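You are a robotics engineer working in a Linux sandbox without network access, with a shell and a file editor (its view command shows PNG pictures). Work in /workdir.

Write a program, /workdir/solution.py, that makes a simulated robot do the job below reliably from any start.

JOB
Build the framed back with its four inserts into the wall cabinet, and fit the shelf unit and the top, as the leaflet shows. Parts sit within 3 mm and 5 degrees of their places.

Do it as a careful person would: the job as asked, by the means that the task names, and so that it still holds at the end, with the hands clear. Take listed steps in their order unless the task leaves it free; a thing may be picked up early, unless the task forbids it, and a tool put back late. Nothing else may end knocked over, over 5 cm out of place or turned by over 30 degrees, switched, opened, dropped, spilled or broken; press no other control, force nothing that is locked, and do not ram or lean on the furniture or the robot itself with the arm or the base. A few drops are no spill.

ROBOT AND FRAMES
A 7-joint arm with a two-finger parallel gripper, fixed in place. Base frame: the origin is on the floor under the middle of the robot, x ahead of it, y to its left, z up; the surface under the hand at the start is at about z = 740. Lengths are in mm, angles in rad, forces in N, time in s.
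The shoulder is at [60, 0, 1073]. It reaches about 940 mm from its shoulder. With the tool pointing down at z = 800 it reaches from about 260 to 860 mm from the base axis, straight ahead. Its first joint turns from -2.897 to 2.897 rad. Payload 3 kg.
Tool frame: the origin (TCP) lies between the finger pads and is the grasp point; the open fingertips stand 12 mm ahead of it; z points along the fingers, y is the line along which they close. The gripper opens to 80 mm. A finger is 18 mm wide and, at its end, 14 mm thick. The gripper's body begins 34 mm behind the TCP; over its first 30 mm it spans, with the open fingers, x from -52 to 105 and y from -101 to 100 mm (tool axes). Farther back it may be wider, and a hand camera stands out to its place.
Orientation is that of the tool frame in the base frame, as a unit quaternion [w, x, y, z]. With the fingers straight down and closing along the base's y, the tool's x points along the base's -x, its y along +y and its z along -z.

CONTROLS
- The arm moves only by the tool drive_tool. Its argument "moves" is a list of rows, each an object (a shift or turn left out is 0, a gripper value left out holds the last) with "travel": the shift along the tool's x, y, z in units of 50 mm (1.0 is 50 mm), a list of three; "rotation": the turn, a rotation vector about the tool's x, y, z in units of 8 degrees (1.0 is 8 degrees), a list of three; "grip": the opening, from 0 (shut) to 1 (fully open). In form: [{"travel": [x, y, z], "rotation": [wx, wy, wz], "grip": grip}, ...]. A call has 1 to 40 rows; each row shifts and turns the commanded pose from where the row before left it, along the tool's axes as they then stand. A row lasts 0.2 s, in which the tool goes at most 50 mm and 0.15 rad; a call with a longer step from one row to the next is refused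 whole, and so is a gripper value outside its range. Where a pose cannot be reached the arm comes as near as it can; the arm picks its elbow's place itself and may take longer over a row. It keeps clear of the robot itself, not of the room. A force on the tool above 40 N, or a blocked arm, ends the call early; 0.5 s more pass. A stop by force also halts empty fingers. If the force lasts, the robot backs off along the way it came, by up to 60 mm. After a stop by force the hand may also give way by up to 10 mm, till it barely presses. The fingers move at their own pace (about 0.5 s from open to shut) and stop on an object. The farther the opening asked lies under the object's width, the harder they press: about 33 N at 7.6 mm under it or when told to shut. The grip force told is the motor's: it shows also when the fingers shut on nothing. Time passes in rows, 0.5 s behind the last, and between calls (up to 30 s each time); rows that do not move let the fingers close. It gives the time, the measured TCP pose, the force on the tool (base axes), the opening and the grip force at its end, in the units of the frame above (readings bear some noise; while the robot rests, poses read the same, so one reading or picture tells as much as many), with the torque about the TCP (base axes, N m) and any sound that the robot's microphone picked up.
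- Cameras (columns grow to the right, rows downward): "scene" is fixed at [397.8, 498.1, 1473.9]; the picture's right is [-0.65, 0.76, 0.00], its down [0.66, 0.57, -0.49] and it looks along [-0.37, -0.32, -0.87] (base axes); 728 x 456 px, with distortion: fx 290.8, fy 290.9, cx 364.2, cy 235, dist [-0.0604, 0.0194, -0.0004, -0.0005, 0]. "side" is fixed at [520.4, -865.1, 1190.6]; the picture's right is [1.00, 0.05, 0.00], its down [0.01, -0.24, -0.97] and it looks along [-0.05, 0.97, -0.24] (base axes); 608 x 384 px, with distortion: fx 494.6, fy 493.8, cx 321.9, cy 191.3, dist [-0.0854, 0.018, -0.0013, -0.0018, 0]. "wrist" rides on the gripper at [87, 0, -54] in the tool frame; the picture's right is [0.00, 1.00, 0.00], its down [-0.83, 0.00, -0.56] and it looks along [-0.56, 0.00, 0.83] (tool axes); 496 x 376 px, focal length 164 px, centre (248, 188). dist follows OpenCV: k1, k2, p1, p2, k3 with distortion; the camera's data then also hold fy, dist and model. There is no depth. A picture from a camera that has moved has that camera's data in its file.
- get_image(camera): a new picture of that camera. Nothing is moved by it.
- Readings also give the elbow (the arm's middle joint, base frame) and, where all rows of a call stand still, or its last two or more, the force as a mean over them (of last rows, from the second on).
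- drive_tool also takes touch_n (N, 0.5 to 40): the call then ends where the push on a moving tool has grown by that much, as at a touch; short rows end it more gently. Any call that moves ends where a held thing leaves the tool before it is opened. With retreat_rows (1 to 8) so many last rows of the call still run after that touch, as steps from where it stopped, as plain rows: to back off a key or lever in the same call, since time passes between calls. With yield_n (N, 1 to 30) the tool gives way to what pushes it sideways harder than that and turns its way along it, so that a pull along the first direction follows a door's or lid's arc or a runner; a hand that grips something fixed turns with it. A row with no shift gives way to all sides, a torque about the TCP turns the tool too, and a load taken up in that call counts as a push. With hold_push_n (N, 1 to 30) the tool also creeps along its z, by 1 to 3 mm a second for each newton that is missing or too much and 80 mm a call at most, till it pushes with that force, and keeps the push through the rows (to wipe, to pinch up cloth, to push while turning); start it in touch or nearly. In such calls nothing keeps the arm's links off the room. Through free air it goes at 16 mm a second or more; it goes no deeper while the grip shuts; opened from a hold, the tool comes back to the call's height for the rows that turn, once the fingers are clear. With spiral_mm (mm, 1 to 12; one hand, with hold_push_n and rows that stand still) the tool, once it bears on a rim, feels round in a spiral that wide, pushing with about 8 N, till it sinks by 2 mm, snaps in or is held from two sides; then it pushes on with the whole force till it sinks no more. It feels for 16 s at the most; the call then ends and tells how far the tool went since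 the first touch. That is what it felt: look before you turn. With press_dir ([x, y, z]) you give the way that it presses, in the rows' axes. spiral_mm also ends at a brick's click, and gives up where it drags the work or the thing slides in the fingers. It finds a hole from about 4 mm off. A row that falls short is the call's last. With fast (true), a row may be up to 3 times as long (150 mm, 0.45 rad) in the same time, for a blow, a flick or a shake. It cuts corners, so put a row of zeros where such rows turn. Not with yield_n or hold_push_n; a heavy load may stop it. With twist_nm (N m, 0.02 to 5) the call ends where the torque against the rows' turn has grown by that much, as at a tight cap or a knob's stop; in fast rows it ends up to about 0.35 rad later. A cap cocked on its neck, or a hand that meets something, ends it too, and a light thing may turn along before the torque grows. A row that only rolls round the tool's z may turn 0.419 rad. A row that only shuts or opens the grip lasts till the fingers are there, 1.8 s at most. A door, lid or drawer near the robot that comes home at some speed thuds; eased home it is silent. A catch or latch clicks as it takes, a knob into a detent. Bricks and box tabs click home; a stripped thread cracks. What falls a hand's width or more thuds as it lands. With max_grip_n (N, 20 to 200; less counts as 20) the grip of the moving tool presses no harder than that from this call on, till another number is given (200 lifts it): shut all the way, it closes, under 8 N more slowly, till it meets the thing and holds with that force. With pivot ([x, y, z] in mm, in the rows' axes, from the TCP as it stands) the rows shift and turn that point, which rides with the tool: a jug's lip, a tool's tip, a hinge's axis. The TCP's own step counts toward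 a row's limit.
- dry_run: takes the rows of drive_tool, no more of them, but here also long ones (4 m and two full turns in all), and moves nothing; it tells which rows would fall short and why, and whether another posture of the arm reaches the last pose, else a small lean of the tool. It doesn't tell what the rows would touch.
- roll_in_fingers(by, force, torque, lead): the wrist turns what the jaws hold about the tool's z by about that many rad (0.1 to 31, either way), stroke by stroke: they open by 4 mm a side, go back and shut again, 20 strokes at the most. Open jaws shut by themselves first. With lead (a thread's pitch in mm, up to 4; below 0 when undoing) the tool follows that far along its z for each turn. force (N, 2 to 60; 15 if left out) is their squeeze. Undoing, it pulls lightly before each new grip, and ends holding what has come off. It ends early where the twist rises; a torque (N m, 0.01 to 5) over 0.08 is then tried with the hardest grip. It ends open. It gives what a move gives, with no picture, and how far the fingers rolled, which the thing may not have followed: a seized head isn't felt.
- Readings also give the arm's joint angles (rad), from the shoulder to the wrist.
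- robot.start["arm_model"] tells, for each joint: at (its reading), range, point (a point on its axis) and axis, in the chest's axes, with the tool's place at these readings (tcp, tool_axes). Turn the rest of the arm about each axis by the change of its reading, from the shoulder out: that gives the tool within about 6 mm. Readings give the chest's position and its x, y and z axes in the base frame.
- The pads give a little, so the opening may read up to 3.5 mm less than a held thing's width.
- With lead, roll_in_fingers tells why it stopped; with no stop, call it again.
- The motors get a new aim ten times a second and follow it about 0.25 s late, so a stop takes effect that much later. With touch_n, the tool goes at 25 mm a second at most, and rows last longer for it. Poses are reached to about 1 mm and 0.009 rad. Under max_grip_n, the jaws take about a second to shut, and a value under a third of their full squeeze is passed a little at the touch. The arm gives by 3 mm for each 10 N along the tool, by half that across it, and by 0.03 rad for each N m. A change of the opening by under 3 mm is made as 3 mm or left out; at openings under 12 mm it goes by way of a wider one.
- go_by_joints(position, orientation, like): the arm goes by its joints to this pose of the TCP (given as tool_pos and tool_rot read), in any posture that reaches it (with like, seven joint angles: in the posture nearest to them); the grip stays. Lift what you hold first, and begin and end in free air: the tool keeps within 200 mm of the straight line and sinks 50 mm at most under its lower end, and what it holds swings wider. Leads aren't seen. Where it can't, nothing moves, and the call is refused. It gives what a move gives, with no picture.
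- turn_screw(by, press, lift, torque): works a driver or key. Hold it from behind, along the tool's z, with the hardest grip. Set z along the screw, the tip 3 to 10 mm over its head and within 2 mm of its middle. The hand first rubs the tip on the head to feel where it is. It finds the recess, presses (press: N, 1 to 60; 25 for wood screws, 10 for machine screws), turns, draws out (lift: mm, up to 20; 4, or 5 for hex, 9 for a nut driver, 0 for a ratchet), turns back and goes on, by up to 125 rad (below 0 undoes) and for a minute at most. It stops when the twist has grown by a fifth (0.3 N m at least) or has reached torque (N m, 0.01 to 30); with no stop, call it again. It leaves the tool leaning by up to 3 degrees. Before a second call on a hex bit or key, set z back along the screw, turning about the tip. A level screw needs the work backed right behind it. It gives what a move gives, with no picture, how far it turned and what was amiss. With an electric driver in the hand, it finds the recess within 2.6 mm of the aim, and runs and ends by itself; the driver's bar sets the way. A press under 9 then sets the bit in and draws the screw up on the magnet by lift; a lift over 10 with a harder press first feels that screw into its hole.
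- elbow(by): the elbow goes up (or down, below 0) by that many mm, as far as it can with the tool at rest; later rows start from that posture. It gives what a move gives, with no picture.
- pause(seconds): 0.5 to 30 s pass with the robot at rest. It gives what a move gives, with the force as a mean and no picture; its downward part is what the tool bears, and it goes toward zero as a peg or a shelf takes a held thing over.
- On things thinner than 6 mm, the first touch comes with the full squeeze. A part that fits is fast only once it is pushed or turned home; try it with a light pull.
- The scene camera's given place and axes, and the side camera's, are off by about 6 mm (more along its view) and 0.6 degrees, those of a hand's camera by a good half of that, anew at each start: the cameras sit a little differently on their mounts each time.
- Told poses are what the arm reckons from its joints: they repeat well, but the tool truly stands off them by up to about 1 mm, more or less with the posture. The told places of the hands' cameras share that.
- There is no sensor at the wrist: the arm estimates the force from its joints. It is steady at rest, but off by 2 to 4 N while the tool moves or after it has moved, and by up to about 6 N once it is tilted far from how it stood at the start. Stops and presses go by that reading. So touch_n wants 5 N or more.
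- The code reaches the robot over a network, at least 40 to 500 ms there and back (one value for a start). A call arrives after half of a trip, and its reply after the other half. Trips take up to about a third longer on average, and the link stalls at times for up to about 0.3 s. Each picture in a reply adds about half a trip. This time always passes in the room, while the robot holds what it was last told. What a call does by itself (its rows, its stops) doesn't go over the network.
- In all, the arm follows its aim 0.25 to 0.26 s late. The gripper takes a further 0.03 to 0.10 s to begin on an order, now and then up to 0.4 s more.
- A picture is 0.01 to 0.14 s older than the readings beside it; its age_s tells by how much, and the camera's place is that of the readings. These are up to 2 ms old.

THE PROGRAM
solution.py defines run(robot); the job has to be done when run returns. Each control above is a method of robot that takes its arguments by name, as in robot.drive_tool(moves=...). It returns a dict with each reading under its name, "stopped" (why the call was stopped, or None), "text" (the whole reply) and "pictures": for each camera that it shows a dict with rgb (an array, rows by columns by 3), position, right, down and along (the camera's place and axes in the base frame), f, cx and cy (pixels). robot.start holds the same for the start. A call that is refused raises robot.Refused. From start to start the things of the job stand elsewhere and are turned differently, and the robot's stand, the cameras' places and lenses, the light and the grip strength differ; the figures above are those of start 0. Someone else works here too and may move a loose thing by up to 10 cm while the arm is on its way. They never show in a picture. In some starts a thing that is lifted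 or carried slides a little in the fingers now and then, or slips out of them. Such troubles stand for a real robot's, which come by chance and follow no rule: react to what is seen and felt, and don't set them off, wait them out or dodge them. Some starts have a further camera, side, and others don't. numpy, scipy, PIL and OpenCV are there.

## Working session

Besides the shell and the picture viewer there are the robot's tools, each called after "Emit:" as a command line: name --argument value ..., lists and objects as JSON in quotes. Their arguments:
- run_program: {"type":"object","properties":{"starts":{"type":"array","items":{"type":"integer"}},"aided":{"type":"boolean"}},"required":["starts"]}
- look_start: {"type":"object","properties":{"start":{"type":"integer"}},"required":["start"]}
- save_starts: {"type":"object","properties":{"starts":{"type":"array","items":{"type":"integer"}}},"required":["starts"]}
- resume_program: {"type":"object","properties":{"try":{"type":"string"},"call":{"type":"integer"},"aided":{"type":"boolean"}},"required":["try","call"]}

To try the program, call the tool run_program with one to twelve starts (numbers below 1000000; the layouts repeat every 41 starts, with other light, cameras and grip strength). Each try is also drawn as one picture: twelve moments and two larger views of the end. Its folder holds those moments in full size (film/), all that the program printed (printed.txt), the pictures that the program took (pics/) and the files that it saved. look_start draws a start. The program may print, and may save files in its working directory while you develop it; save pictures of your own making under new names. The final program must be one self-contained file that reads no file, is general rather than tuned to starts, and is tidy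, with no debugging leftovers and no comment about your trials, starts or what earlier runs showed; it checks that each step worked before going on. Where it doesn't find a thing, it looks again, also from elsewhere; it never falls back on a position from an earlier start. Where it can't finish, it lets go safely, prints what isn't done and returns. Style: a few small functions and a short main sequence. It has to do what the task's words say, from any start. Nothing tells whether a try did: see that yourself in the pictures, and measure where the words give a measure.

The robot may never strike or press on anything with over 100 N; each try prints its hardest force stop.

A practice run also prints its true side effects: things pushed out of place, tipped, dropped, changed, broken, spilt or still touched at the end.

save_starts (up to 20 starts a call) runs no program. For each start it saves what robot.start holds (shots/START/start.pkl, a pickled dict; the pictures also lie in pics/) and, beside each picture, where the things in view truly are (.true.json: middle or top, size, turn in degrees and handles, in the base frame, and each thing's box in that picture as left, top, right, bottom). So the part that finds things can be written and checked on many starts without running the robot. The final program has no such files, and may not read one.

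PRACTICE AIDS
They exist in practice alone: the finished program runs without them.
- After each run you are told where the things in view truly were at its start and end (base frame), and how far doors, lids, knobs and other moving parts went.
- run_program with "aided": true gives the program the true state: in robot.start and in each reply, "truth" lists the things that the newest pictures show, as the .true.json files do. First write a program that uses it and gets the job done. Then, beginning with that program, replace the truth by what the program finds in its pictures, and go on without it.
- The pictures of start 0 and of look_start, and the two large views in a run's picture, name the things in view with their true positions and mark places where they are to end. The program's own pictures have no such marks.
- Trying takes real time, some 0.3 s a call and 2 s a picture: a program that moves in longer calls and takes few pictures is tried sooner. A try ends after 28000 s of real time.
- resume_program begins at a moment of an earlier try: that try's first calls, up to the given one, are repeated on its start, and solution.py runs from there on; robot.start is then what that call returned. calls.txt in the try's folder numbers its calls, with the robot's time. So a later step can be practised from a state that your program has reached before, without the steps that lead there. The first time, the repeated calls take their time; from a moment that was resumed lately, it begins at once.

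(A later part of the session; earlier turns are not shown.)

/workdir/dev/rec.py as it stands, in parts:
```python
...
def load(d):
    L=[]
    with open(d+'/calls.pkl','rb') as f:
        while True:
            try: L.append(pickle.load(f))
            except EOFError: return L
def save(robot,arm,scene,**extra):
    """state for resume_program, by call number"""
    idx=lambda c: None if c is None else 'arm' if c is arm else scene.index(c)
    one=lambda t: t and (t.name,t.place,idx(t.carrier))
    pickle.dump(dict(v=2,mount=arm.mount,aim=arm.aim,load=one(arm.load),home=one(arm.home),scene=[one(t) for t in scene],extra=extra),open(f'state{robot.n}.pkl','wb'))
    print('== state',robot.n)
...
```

View /workdir/tmp/s549.png

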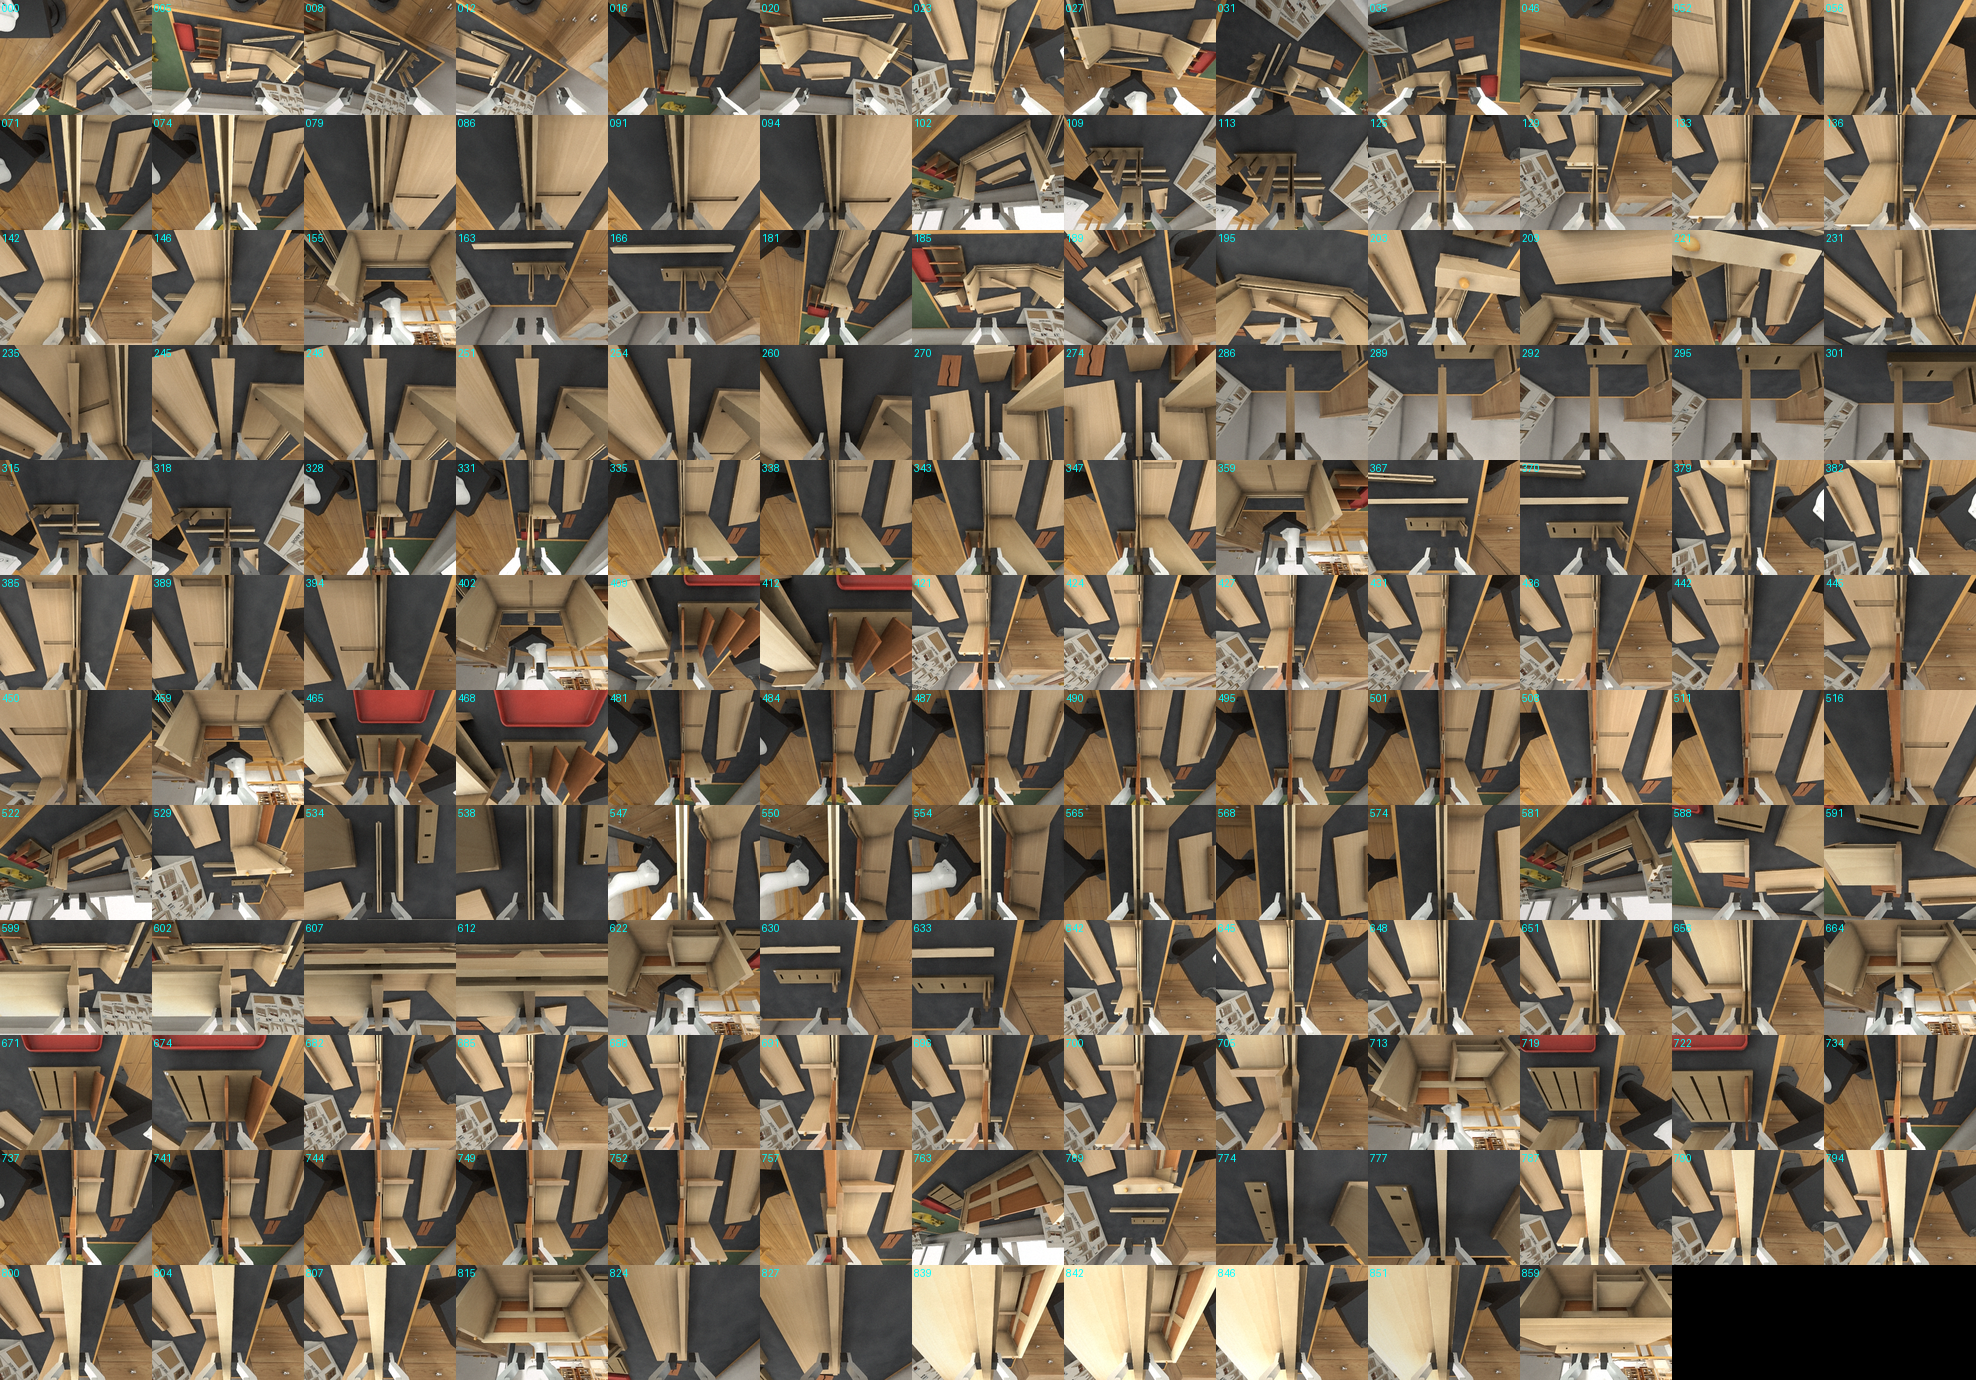

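View /workdir/runs/058_start450/film.png

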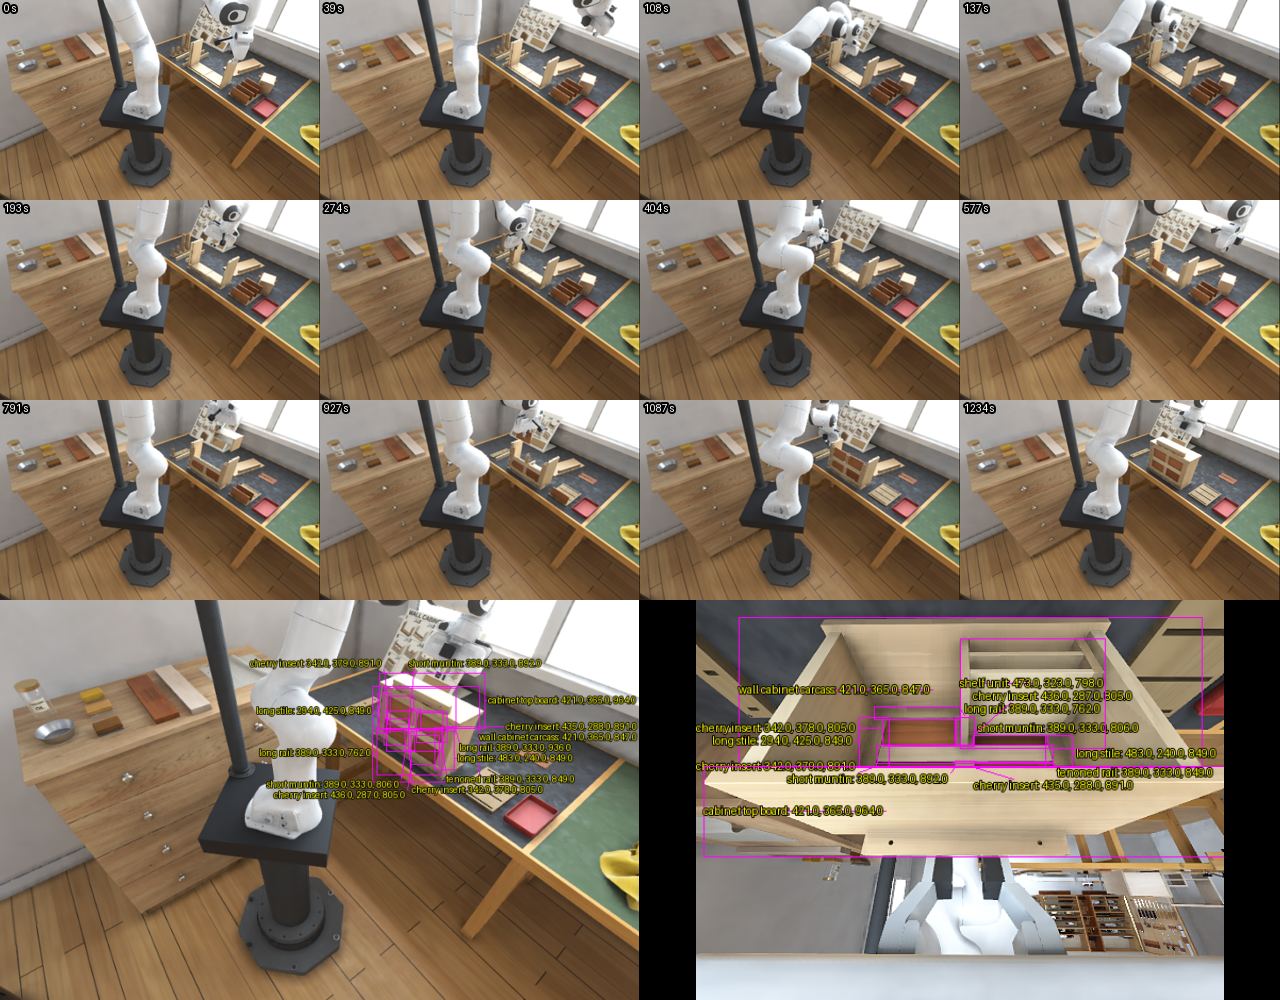

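View /workdir/tmp/s548.png

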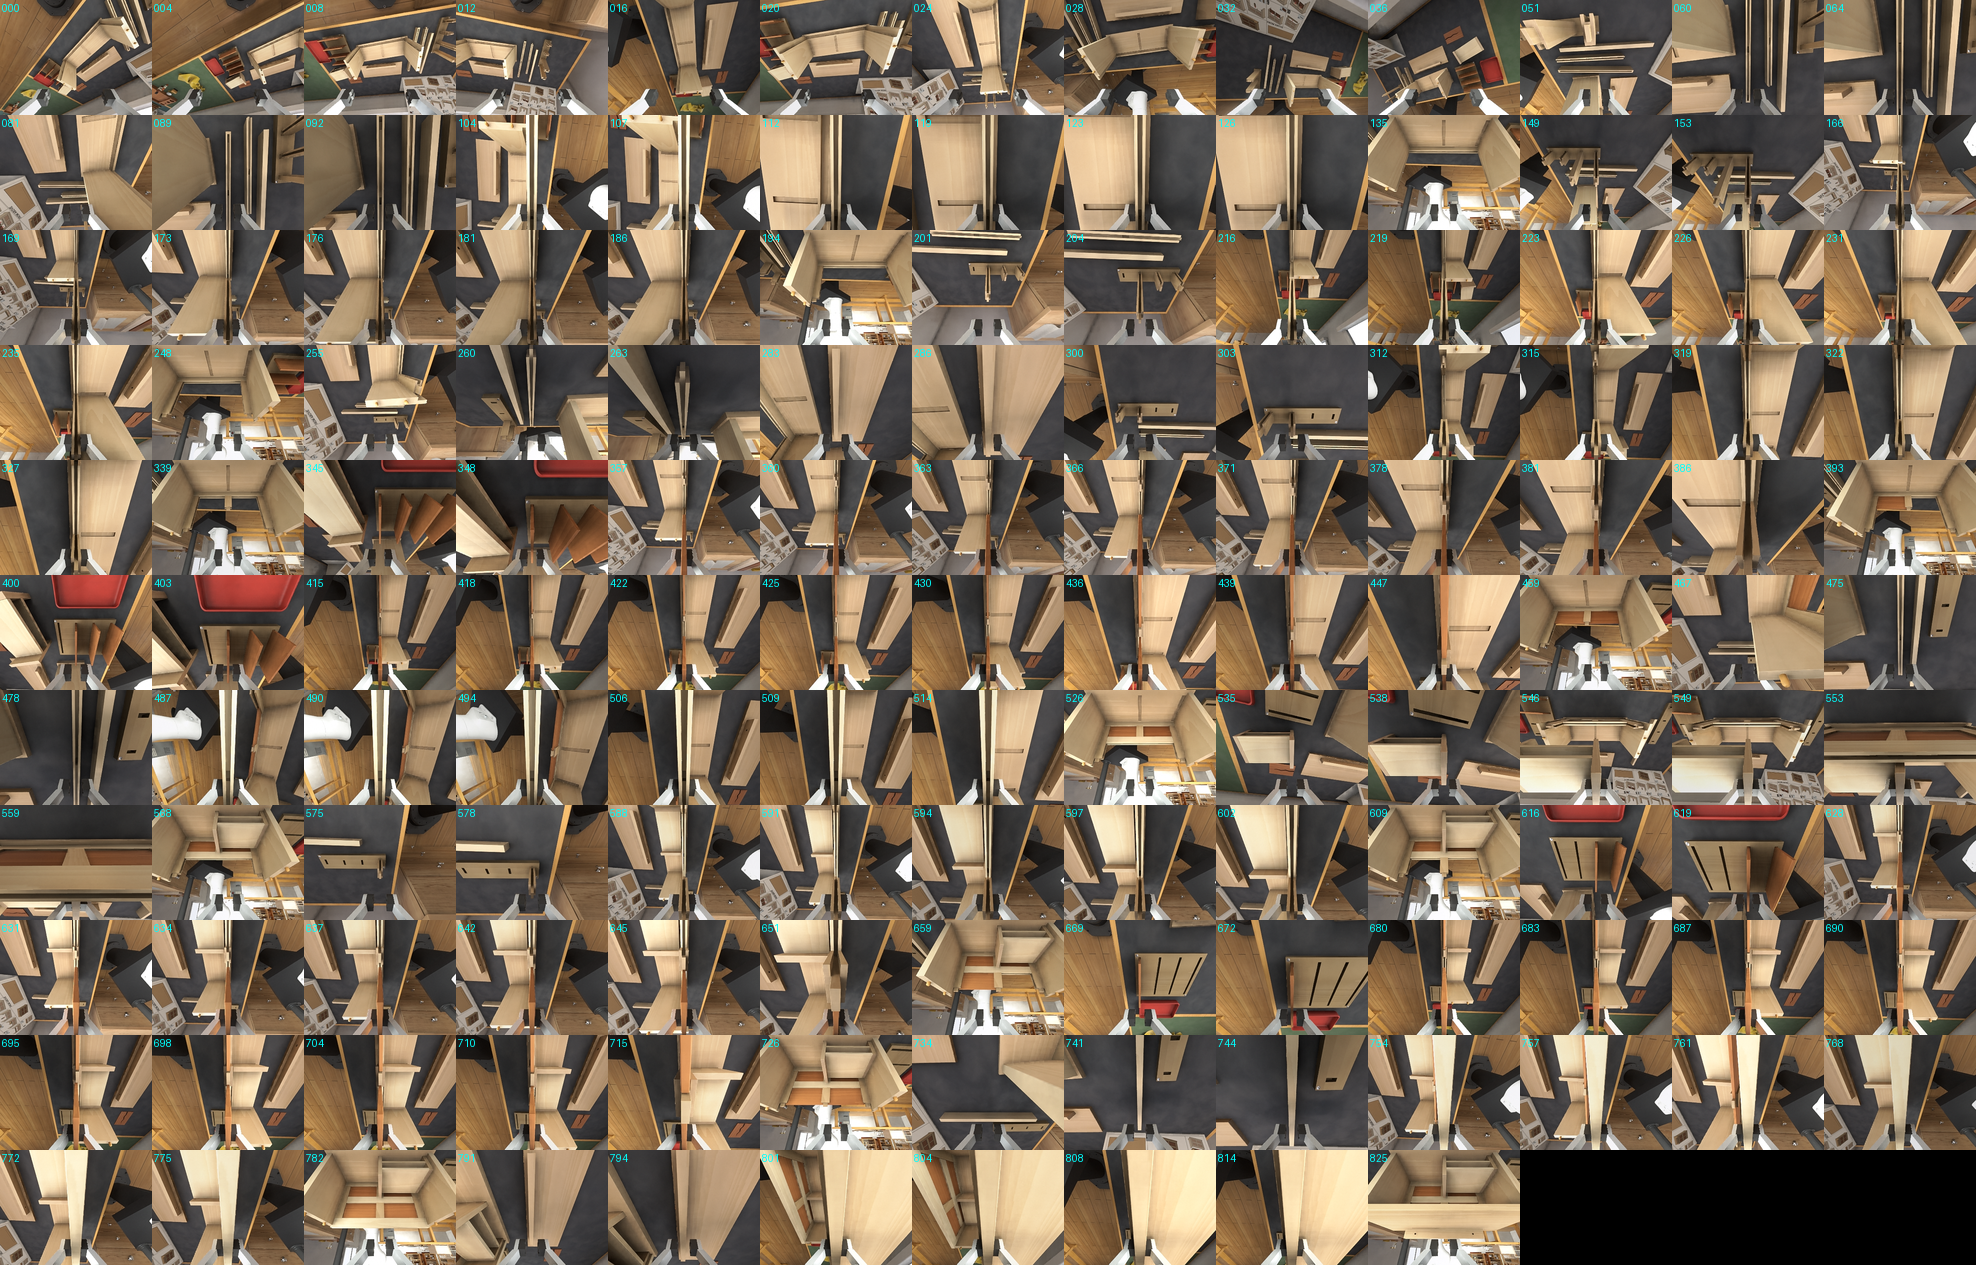

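View /workdir/tmp/s555.png

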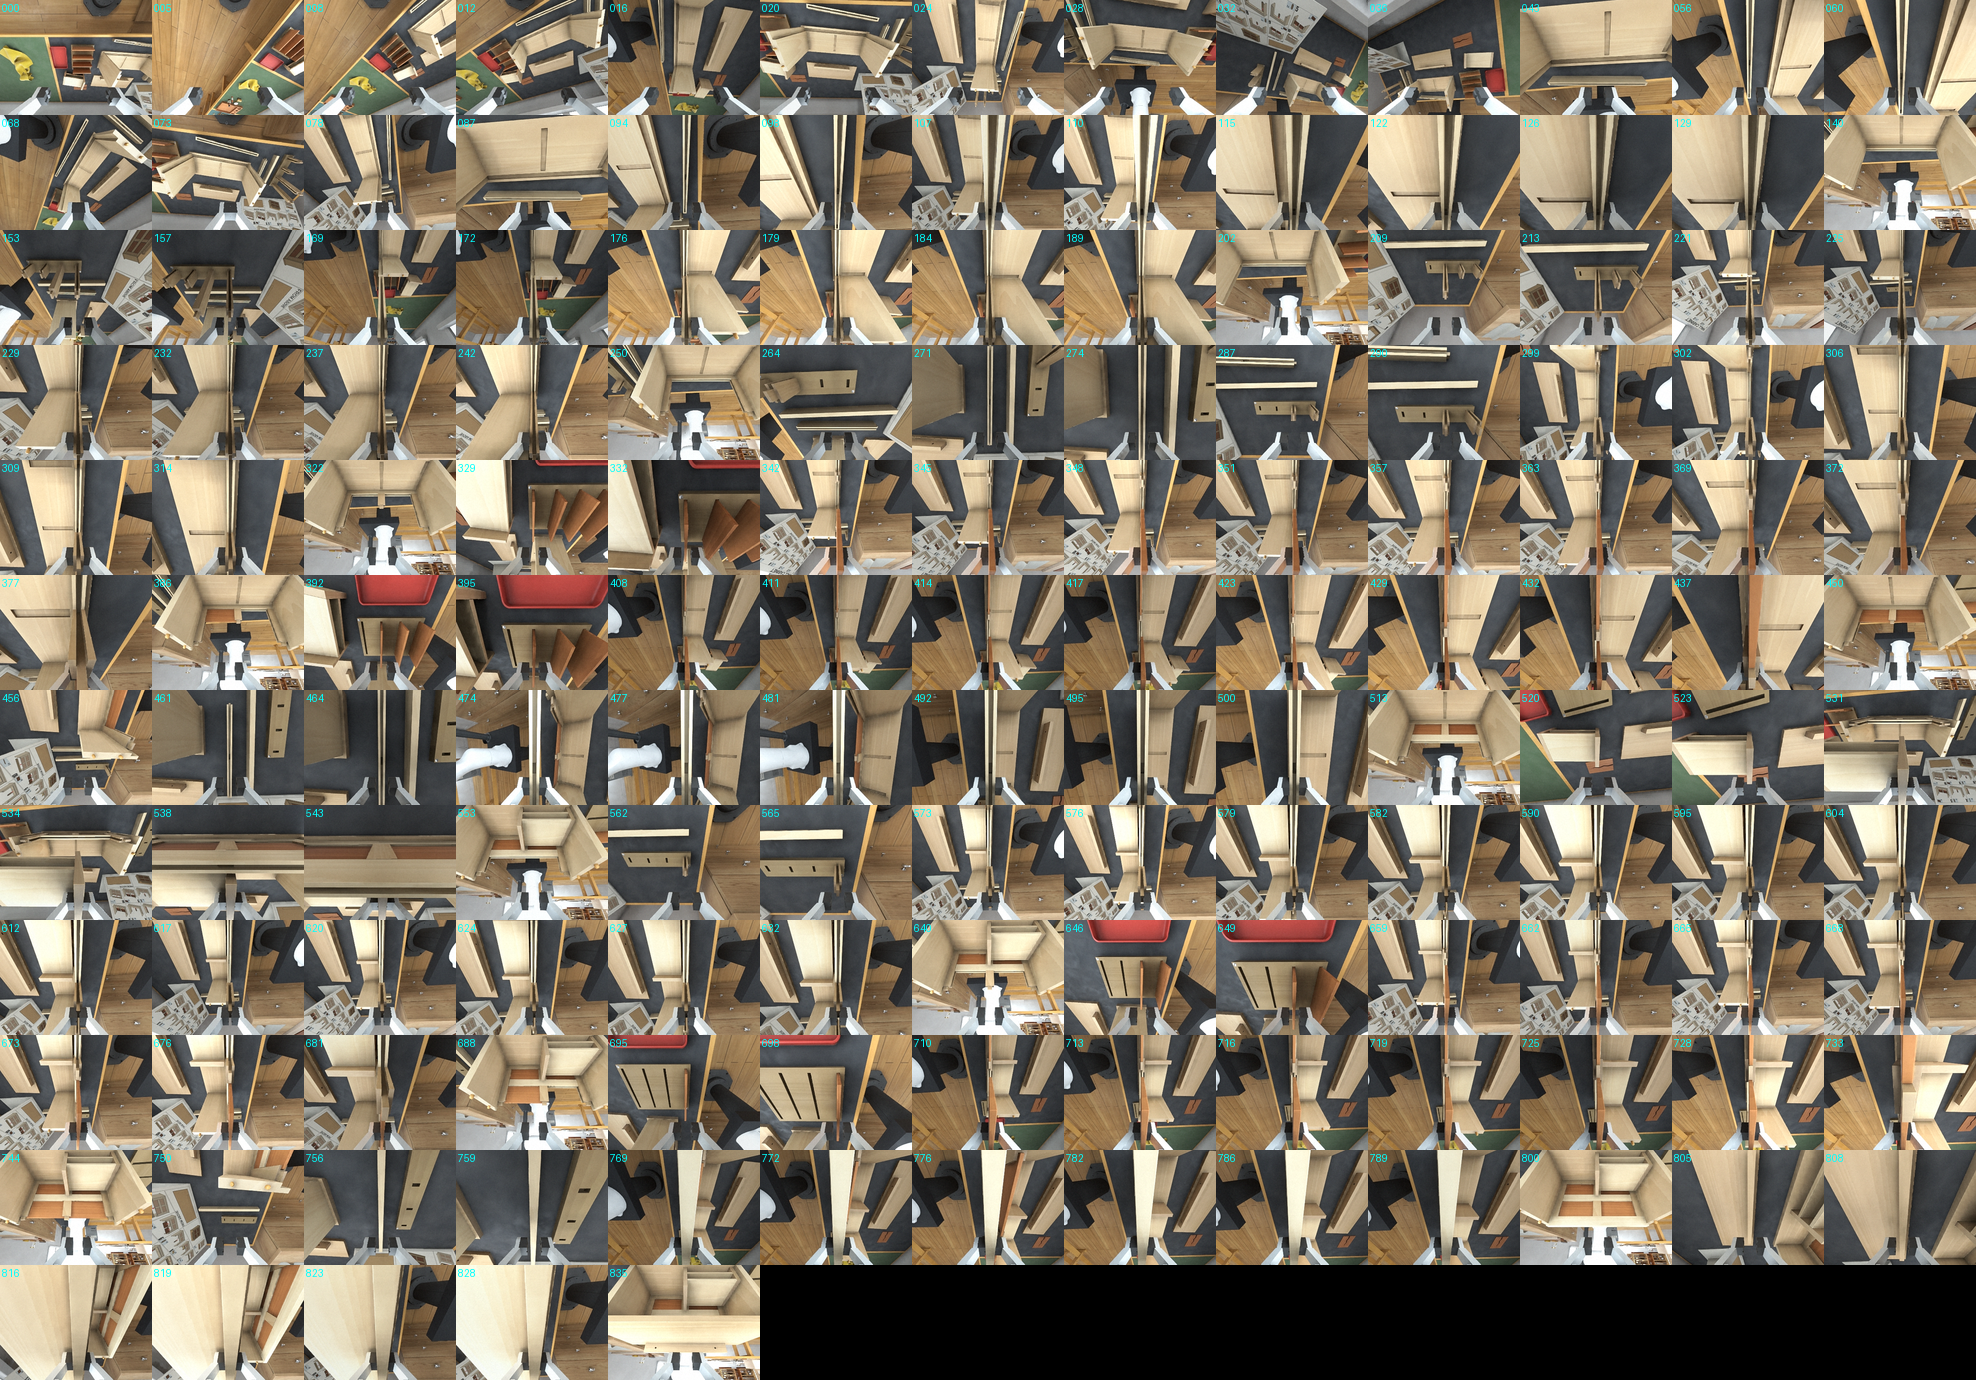

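View /workdir/tmp/s556.png

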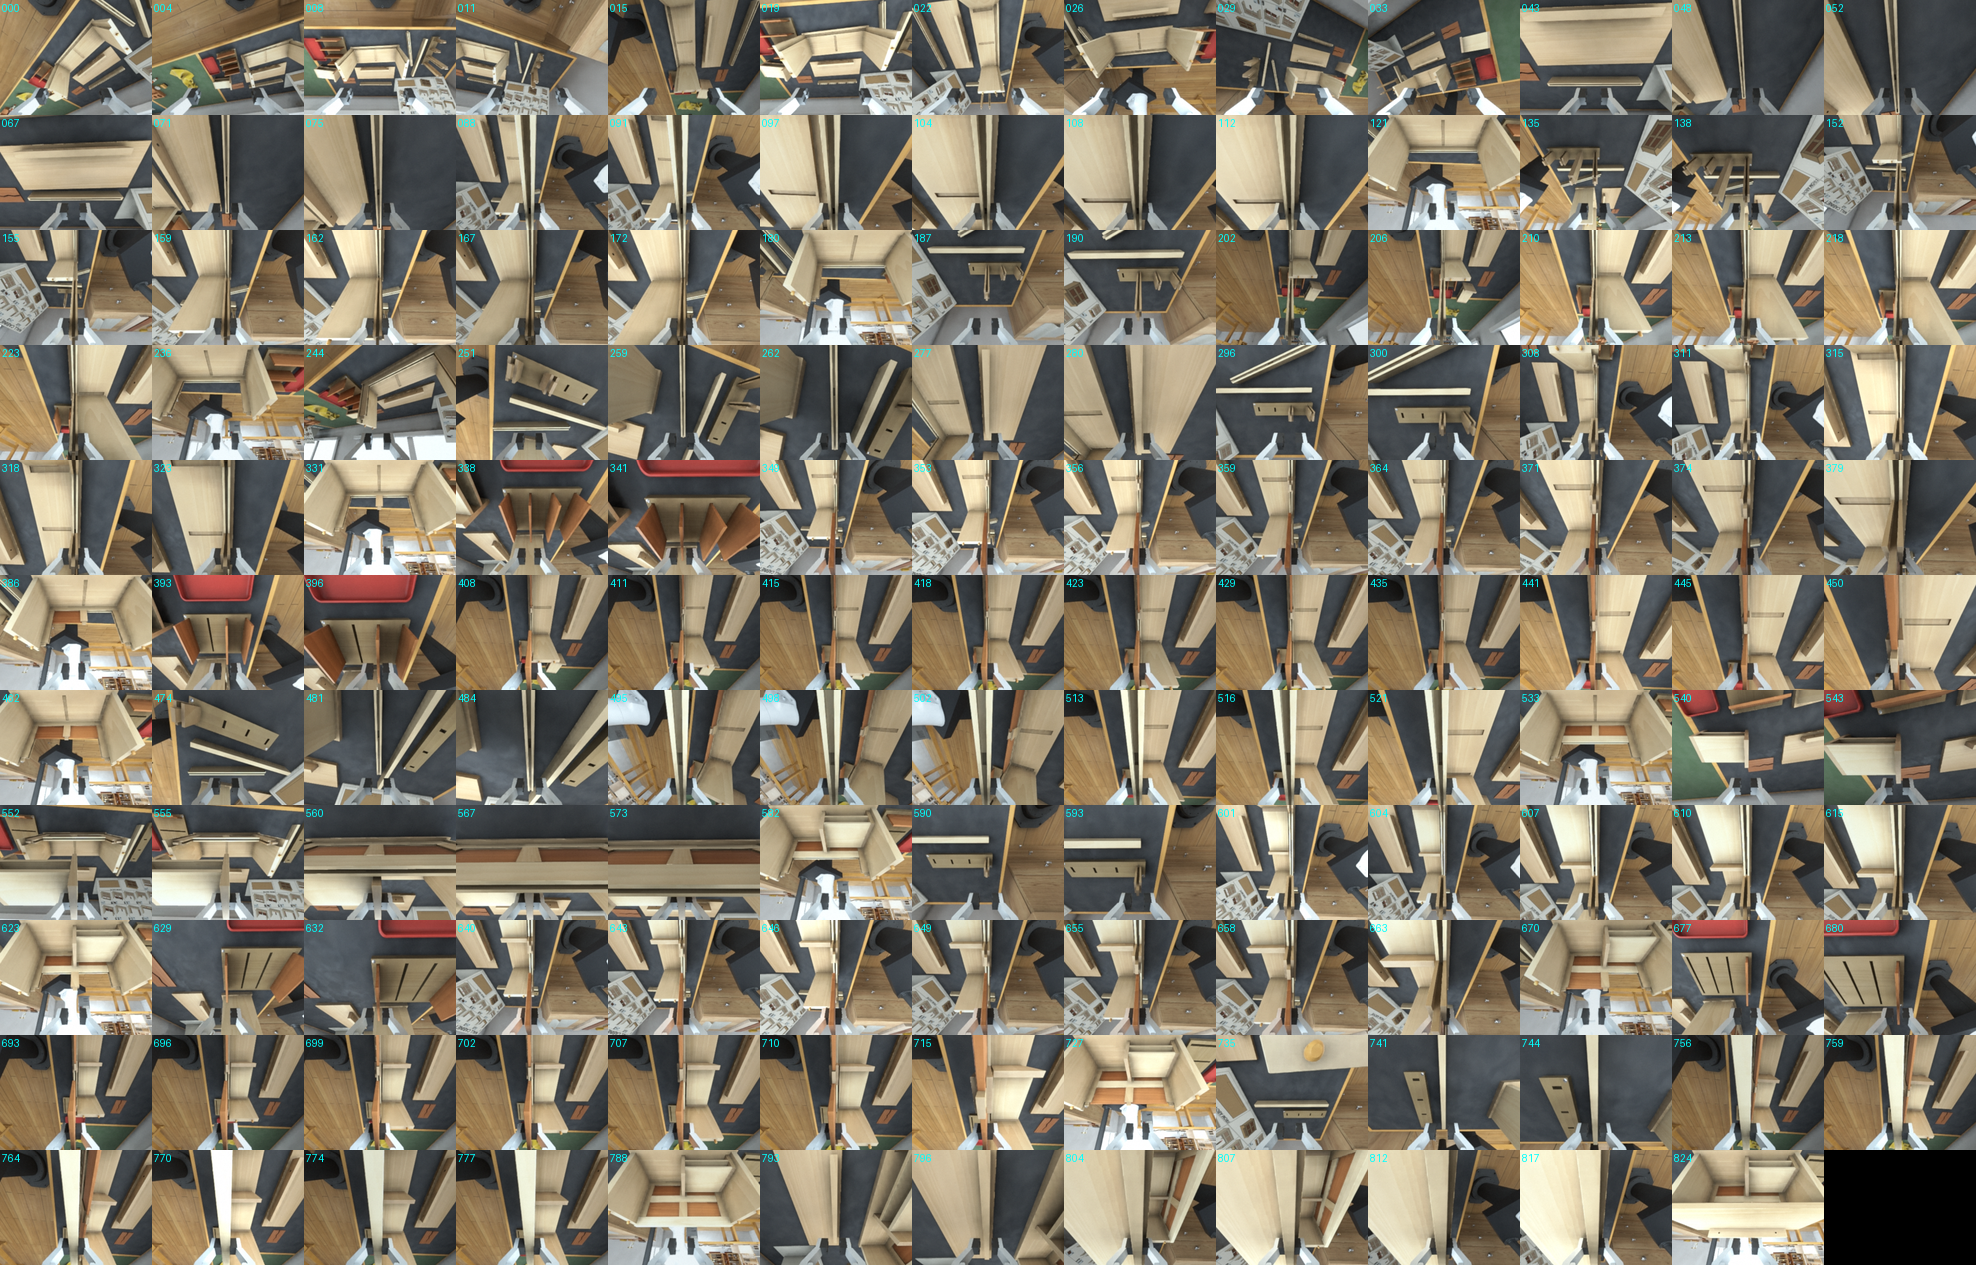

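View /workdir/tmp/s450.png

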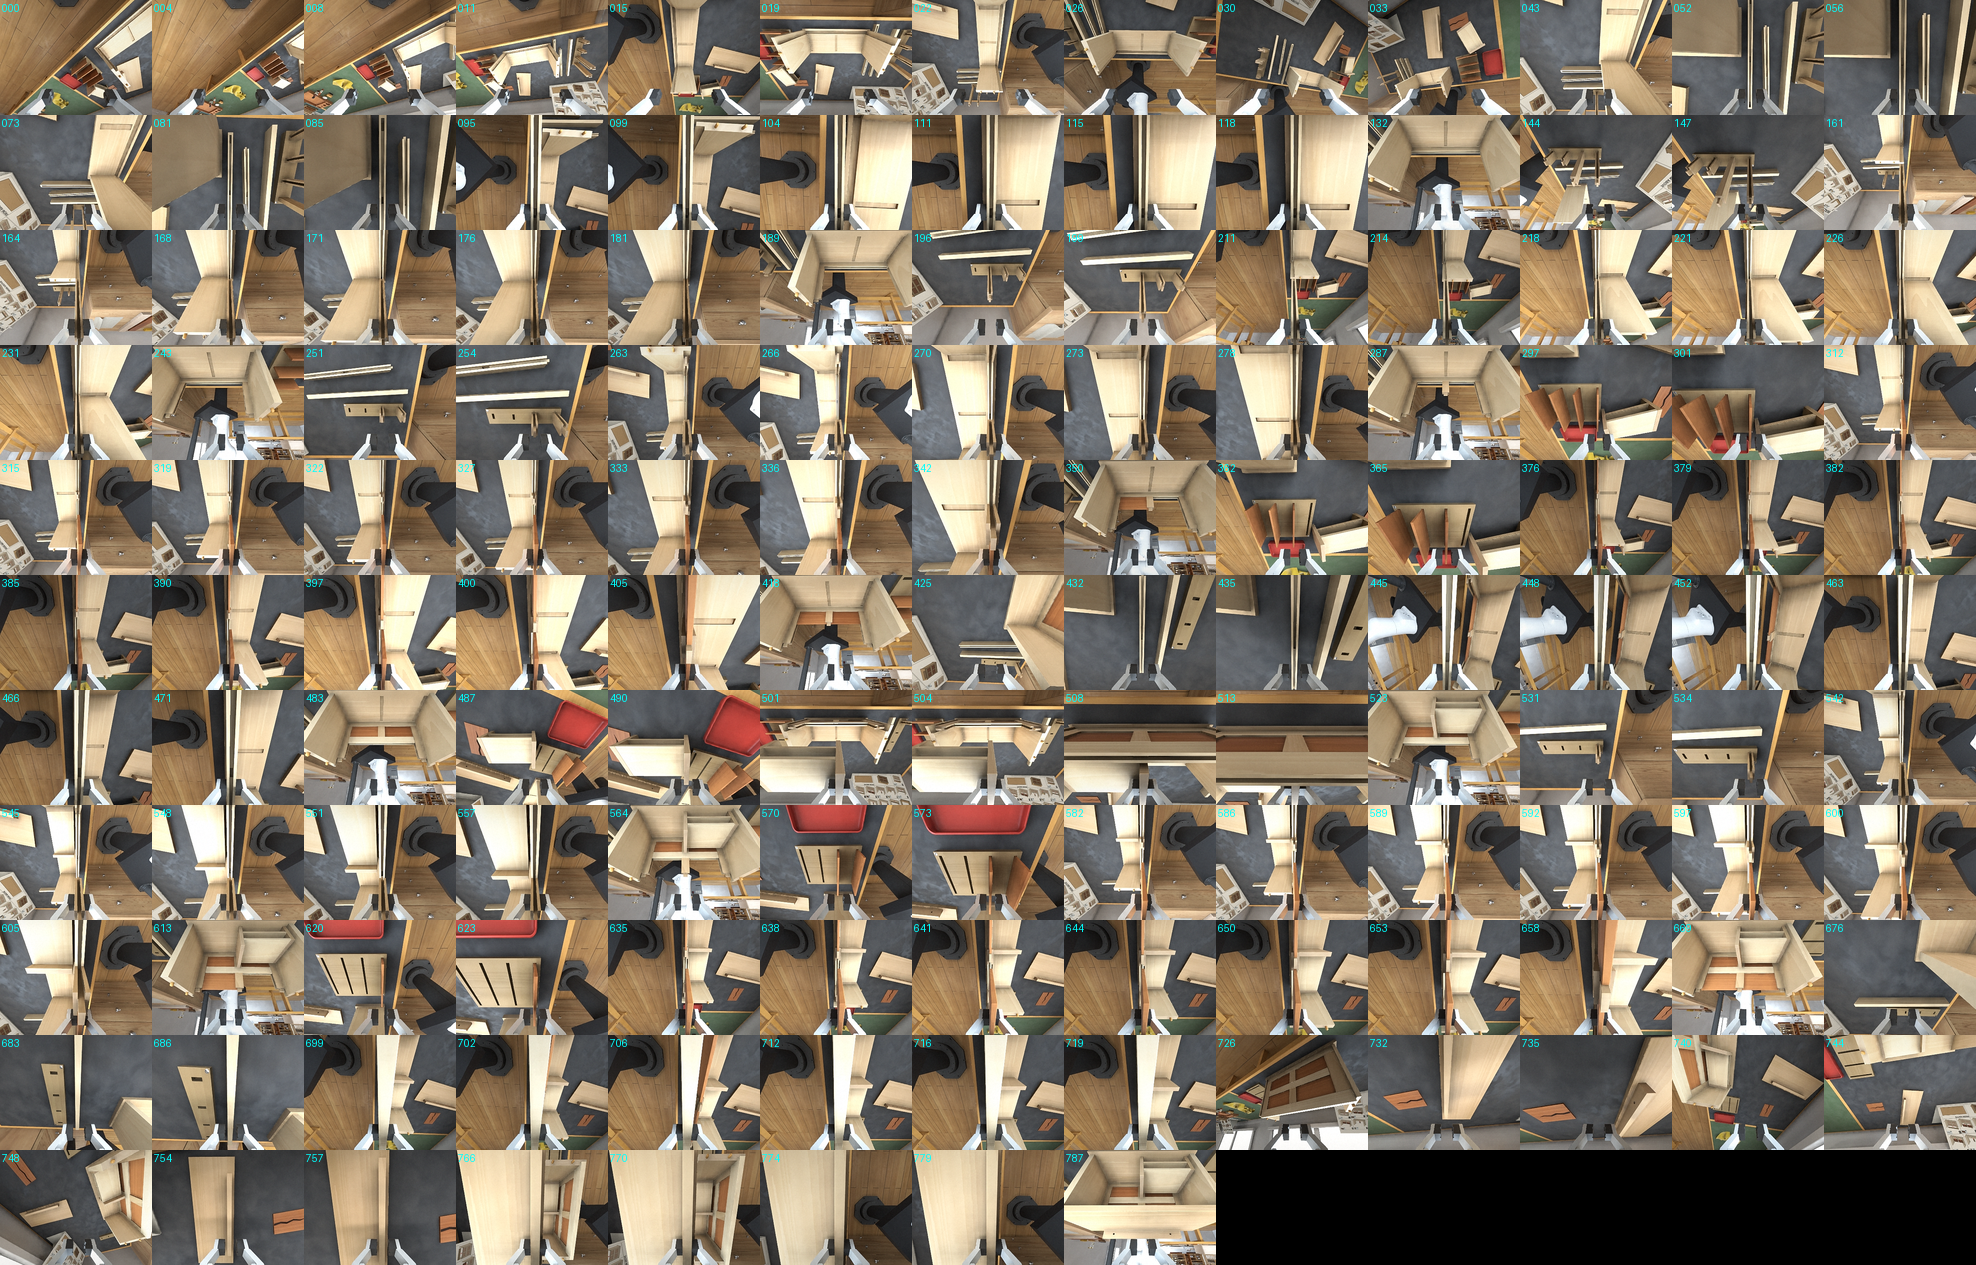

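```bash
cd /workdir; sed -n 649,714p solution.py; sed -n 1240,1253p solution.py; sed -n 1303,1364p solution.py
```

```text
class Arm:
    """The robot's controls in terms of poses: pose is where the tool is, aim where it was told to be."""

    def __init__(self, robot):
        self.robot, self.mount, self.lag = robot, MOUNT.copy(), np.zeros(3)
        self.load = self.home = None
        self.read(robot.start)
        self.aim = self.pose

    def read(self, reply):
        self.joints, self.opening = np.array(reply["joint angles"]), reply["gripper_width"]
        self.pose = pose(*reply["tool_pos"])
        self.pose[:3, :3] = Rotation.from_quat(reply["tool_rot"], scalar_first=True).as_matrix()
        if self.load and self.opening < 1.5:
            self.aim = self.pose
            raise Dropped(f"the {self.load.name} slipped out of the fingers")
        return reply["stopped"]

    def look(self):
        self.read(self.robot.pause(seconds=0.5))
        picture = self.robot.get_image(camera="wrist")["pictures"]["wrist"]
        view = View(picture, self.pose[:3, 3], self.opening, self.mount)
        self.pose = view.tool
        return view

    def grip(self, opening):
        """Set the fingers, and again if a stop has halted them."""
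        for _ in range(3):
            if not self.read(self.robot.drive_tool(moves=[{"grip": opening / 80}])):
                return
            self.aim = self.pose
        raise Trouble("the fingers are blocked")

    def slide(self, *targets, step=40, **options):
        """Go straight from target to target; returns why the arm stopped early, if it did."""
        way = [self.aim]
        for target in targets:
            way += between(way[-1], target, step, min(6, 2 * step))
        rows = [{"travel": list(d[:3] / 50), "rotation": list(d[3:] / 8)} for d in map(offset, way, way[1:])]
        for k in range(0, len(rows), 40):
            if stopped := self.read(self.robot.drive_tool(moves=rows[k:k + 40], **options)):
                self.aim, self.lag = self.pose, np.zeros(3)
                return stopped
        self.aim = way[-1]
        return None

    def swing(self, joints):
        """Go to a posture by the joints, in shorter swings if the robot refuses a long one."""
        tool = link_poses(joints)[-1]
        turn = Rotation.from_matrix(tool[:3, :3]).as_quat(scalar_first=True)
        try:
            stopped = self.read(self.robot.go_by_joints(position=list(tool[:3, 3]), orientation=list(turn), like=list(joints)))
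        except self.robot.Refused as refusal:
            if abs(joints - self.joints).max() < 0.8:
                raise Unreachable(f"the arm cannot go there: {refusal}") from None
            self.swing((self.joints + joints) / 2)
            return self.swing(joints)
        self.aim = self.pose if stopped else tool
        if stopped and "left the tool" in stopped:      # the next reading tells whether the load is gone or has only slid
            return self.swing(joints)
        if stopped:
            raise Trouble(f"the arm was stopped: {stopped}")


# ---------------------------------------------------------------- survey



def look_at(arm, point, heading, scene):
    """A close view of a point from one side, as a list that is empty if the hand has no room or no clear view there."""
    screens = [thing for thing in scene if thing.shape in (CARCASS, LEAFLET, FURNITURE)]
    for height in (100, 170, 250):
        tool = pose(*point, rz=heading) @ pose(-70, 0, height) @ DOWN
        if visible(tool @ MOUNT, point + [(0, 0, 10)], screens)[0] and (joints := reach(tool, 0, arm.opening, scene, 3)[1]) is not None:
            with contextlib.suppress(Unreachable):
                travel(arm, joints, scene)
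                return [arm.look()]
    return []




def find_again(arm, thing, scene):
    """Look for a thing and any that it has knocked: around the place where it was, and then from farther off."""
    azimuth, radius, views = bearing(thing.middle), np.clip(norm((thing.middle - SHOULDER)[:2]), 380, 660), []
    for turn, height, search, least in ((0, 320, 220, 1.15), (20, 400, 350, 1.05), (45, 400, 700, 0.95)):
        for side in (-1, 0, 1):
            for joints in itertools.islice(postures(viewpoint(azimuth - side * turn, radius, height, 70 * side)), 1):
                with contextlib.suppress(Unreachable):
                    travel(arm, joints, scene)
                    views.append(arm.look())
                    views[-1].free &= ~views[-1].cover([arm.load] if arm.load else [], 3)
        lost = [thing] + strayed(views, without(thing, scene), 0.5)
        known = [t for t in scene if t not in lost]
        for one in sorted(lost, key=lambda t: (-t.shape.radius, t is thing)) if views else ():
            one.refound = relocate(arm, one, views, search, known, scene, least if one is thing else 1.15)
            known += [one] * one.refound
        if thing in known:
            return
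    raise Trouble(f"the {thing.name} is not found")


def mistaken(part, views, scene):
    """Whether a rail or stile that stands again after a fall has its groove on the other side; its place is then put right."""
    if not (part.fallen and part.shape in (BOTTOM_RAIL, TOP_RAIL, STILE) and lie(part.pose) < 4):
        return False
    if wrong := grooves(part, views, scene, 0.15) < -2:
        part.place = part.place @ (pose(2, rz=180) if part.shape is STILE else resting(part.shape, LIES[1]))
    return wrong


def seize(arm, part, hold, scene):
    """Close the fingers on a part and return True, or else find anew what was not in its place."""
    arm.grip(hold.opening)
    views = side_view(arm, part, scene) if part.shape in RAILS and not part.carrier else []
    travel(arm, hold.joints, scene)
    arm.lag[:] = 0
    views.append(arm.look())
    expected, score, lost = part.middle, sight(part, views, scene), strayed(views[-1:], scene, 0.3)
    there = score > (0.3 if part.refound else 0.5) and not lost and norm(part.middle - expected) < 15
    across = (part.pose @ hold.grasp)[:3, 1]
    above = pose(*40 * ((0, 0, 1) - across[2] * across))       # along the part's faces, as it may lean
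    if there and not arm.slide(above @ part.pose @ hold.grasp @ hold.lean, step=10, touch_n=15):
        views.append(arm.look())
        sight(part, views, scene, (1, 1, 0.7, 0.15, 0.15, 0.5))
        score = fit(Thing(part.shape, part.pose), views[-1:], without(part, scene), (0.3, 0.5, 0.3, 0.3, 0.1, 0.3))
        tool = part.pose @ hold.grasp @ hold.lean
        if score > 0.3 and not mistaken(part, views, scene) and not steer(arm, tool, touch_n=15):
            arm.grip(0)
            missed = offset(tool, arm.pose)
            if -2.5 < arm.opening - hold.width < 2.5 + 12 * abs(hold.lean[1, 2]):
                arm.load, arm.home = part, Thing(part.shape, part.place, part.carrier)
                part.place, part.carrier = inv(hold.grasp @ pose(missed[0], 0, missed[2], ry=missed[4])), arm
                scene.remove(part)
                return True
            arm.grip(hold.opening)
    arm.slide(link_poses(hold.joints)[-1])
    for thing in lost or [part]:
        find_again(arm, thing, scene)
    return False
```

```bash
cd /workdir; sed -n 715,720p solution.py; grep -n "^BENCH\|BENCH =" solution.py | head; python - <<'E'
import glob,json,os,numpy as np
for d in sorted(glob.glob('runs/058*')):
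    out=[]
    for f in sorted(glob.glob(d+'/pics/*_wrist.json')):
        j=json.load(open(f)); n=int(os.path.basename(f)[:3])
        if n>40 and abs(j['position'][2]-(740+320+54))<3 and abs(j['along'][2]+0.826)<0.01: out.append(n)
    print(d,out)
E
sed -n 28,62p runs/058_start555/calls.txt | tr '\n' ';'
python - <<'E'
from PIL import Image, ImageDraw
ns=['043','056','060','068','073','087','094','098']
import glob
W=Image.new('RGB',(496*4,376*2))
for k,n in enumerate(ns):
    f=glob.glob(f'/workdir/runs/058_start555/pics/{n}_wrist.png')
    if f:
        im=Image.open(f[0]).convert('RGB'); ImageDraw.Draw(im).text((3,3),n,fill='cyan'); W.paste(im,(496*(k%4),376*(k//4)))
W.save('/workdir/tmp/b.png')
E
```

```text
def viewpoint(azimuth, radius, height, heading=0, pitch=0, roll=0):
    """Tool pose in polar coordinates about the shoulder; with heading 0 the camera looks outward."""
    return (pose(*SHOULDER[:2], BENCH + height, rz=np.clip(azimuth, -95, 95)) @ pose(x=radius, rz=heading)
            @ pose(ry=pitch) @ pose(rx=roll) @ DOWN)


18:BENCH = 740.0
145:BENCH_TOP = Shape([(-245, 815, -122, 530, -1, 0)], step=50)
runs/058_start450 [740, 744, 748]
runs/058_start547 []
runs/058_start548 [801]
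runs/058_start549 [181, 185, 189, 839]
runs/058_start550 [650, 654, 658, 731]
runs/058_start551 []
runs/058_start552 []
runs/058_start553 []
runs/058_start554 [371, 725]
runs/058_start555 [68, 73, 78]
runs/058_start556 [804]
runs/058_start557 [709]
28 46.9 s get_image;29 73.6 s drive_tool;30 76.0 s go_by_joints;31 80.9 s drive_tool;32 82.2 s pause;33 82.6 s get_image;34 85.3 s drive_tool;35 87.4 s go_by_joints;36 89.5 s go_by_joints;37 91.6 s go_by_joints;38 93.8 s go_by_joints;39 95.9 s go_by_joints;40 98.0 s go_by_joints;41 102.1 s drive_tool;42 103.6 s pause;43 104.0 s get_image;44 107.4 s drive_tool;45 108.8 s pause;46 109.1 s get_image;47 112.2 s drive_tool;48 113.4 s drive_tool;49 115.7 s drive_tool;50 117.0 s drive_tool;51 119.1 s go_by_joints;52 120.5 s pause;53 120.8 s get_image;54 122.9 s go_by_joints;55 124.8 s go_by_joints;56 126.1 s pause;57 126.5 s get_image;58 128.6 s go_by_joints;59 130.5 s go_by_joints;60 131.8 s pause;61 132.2 s get_image;62 136.1 s drive_tool;
```

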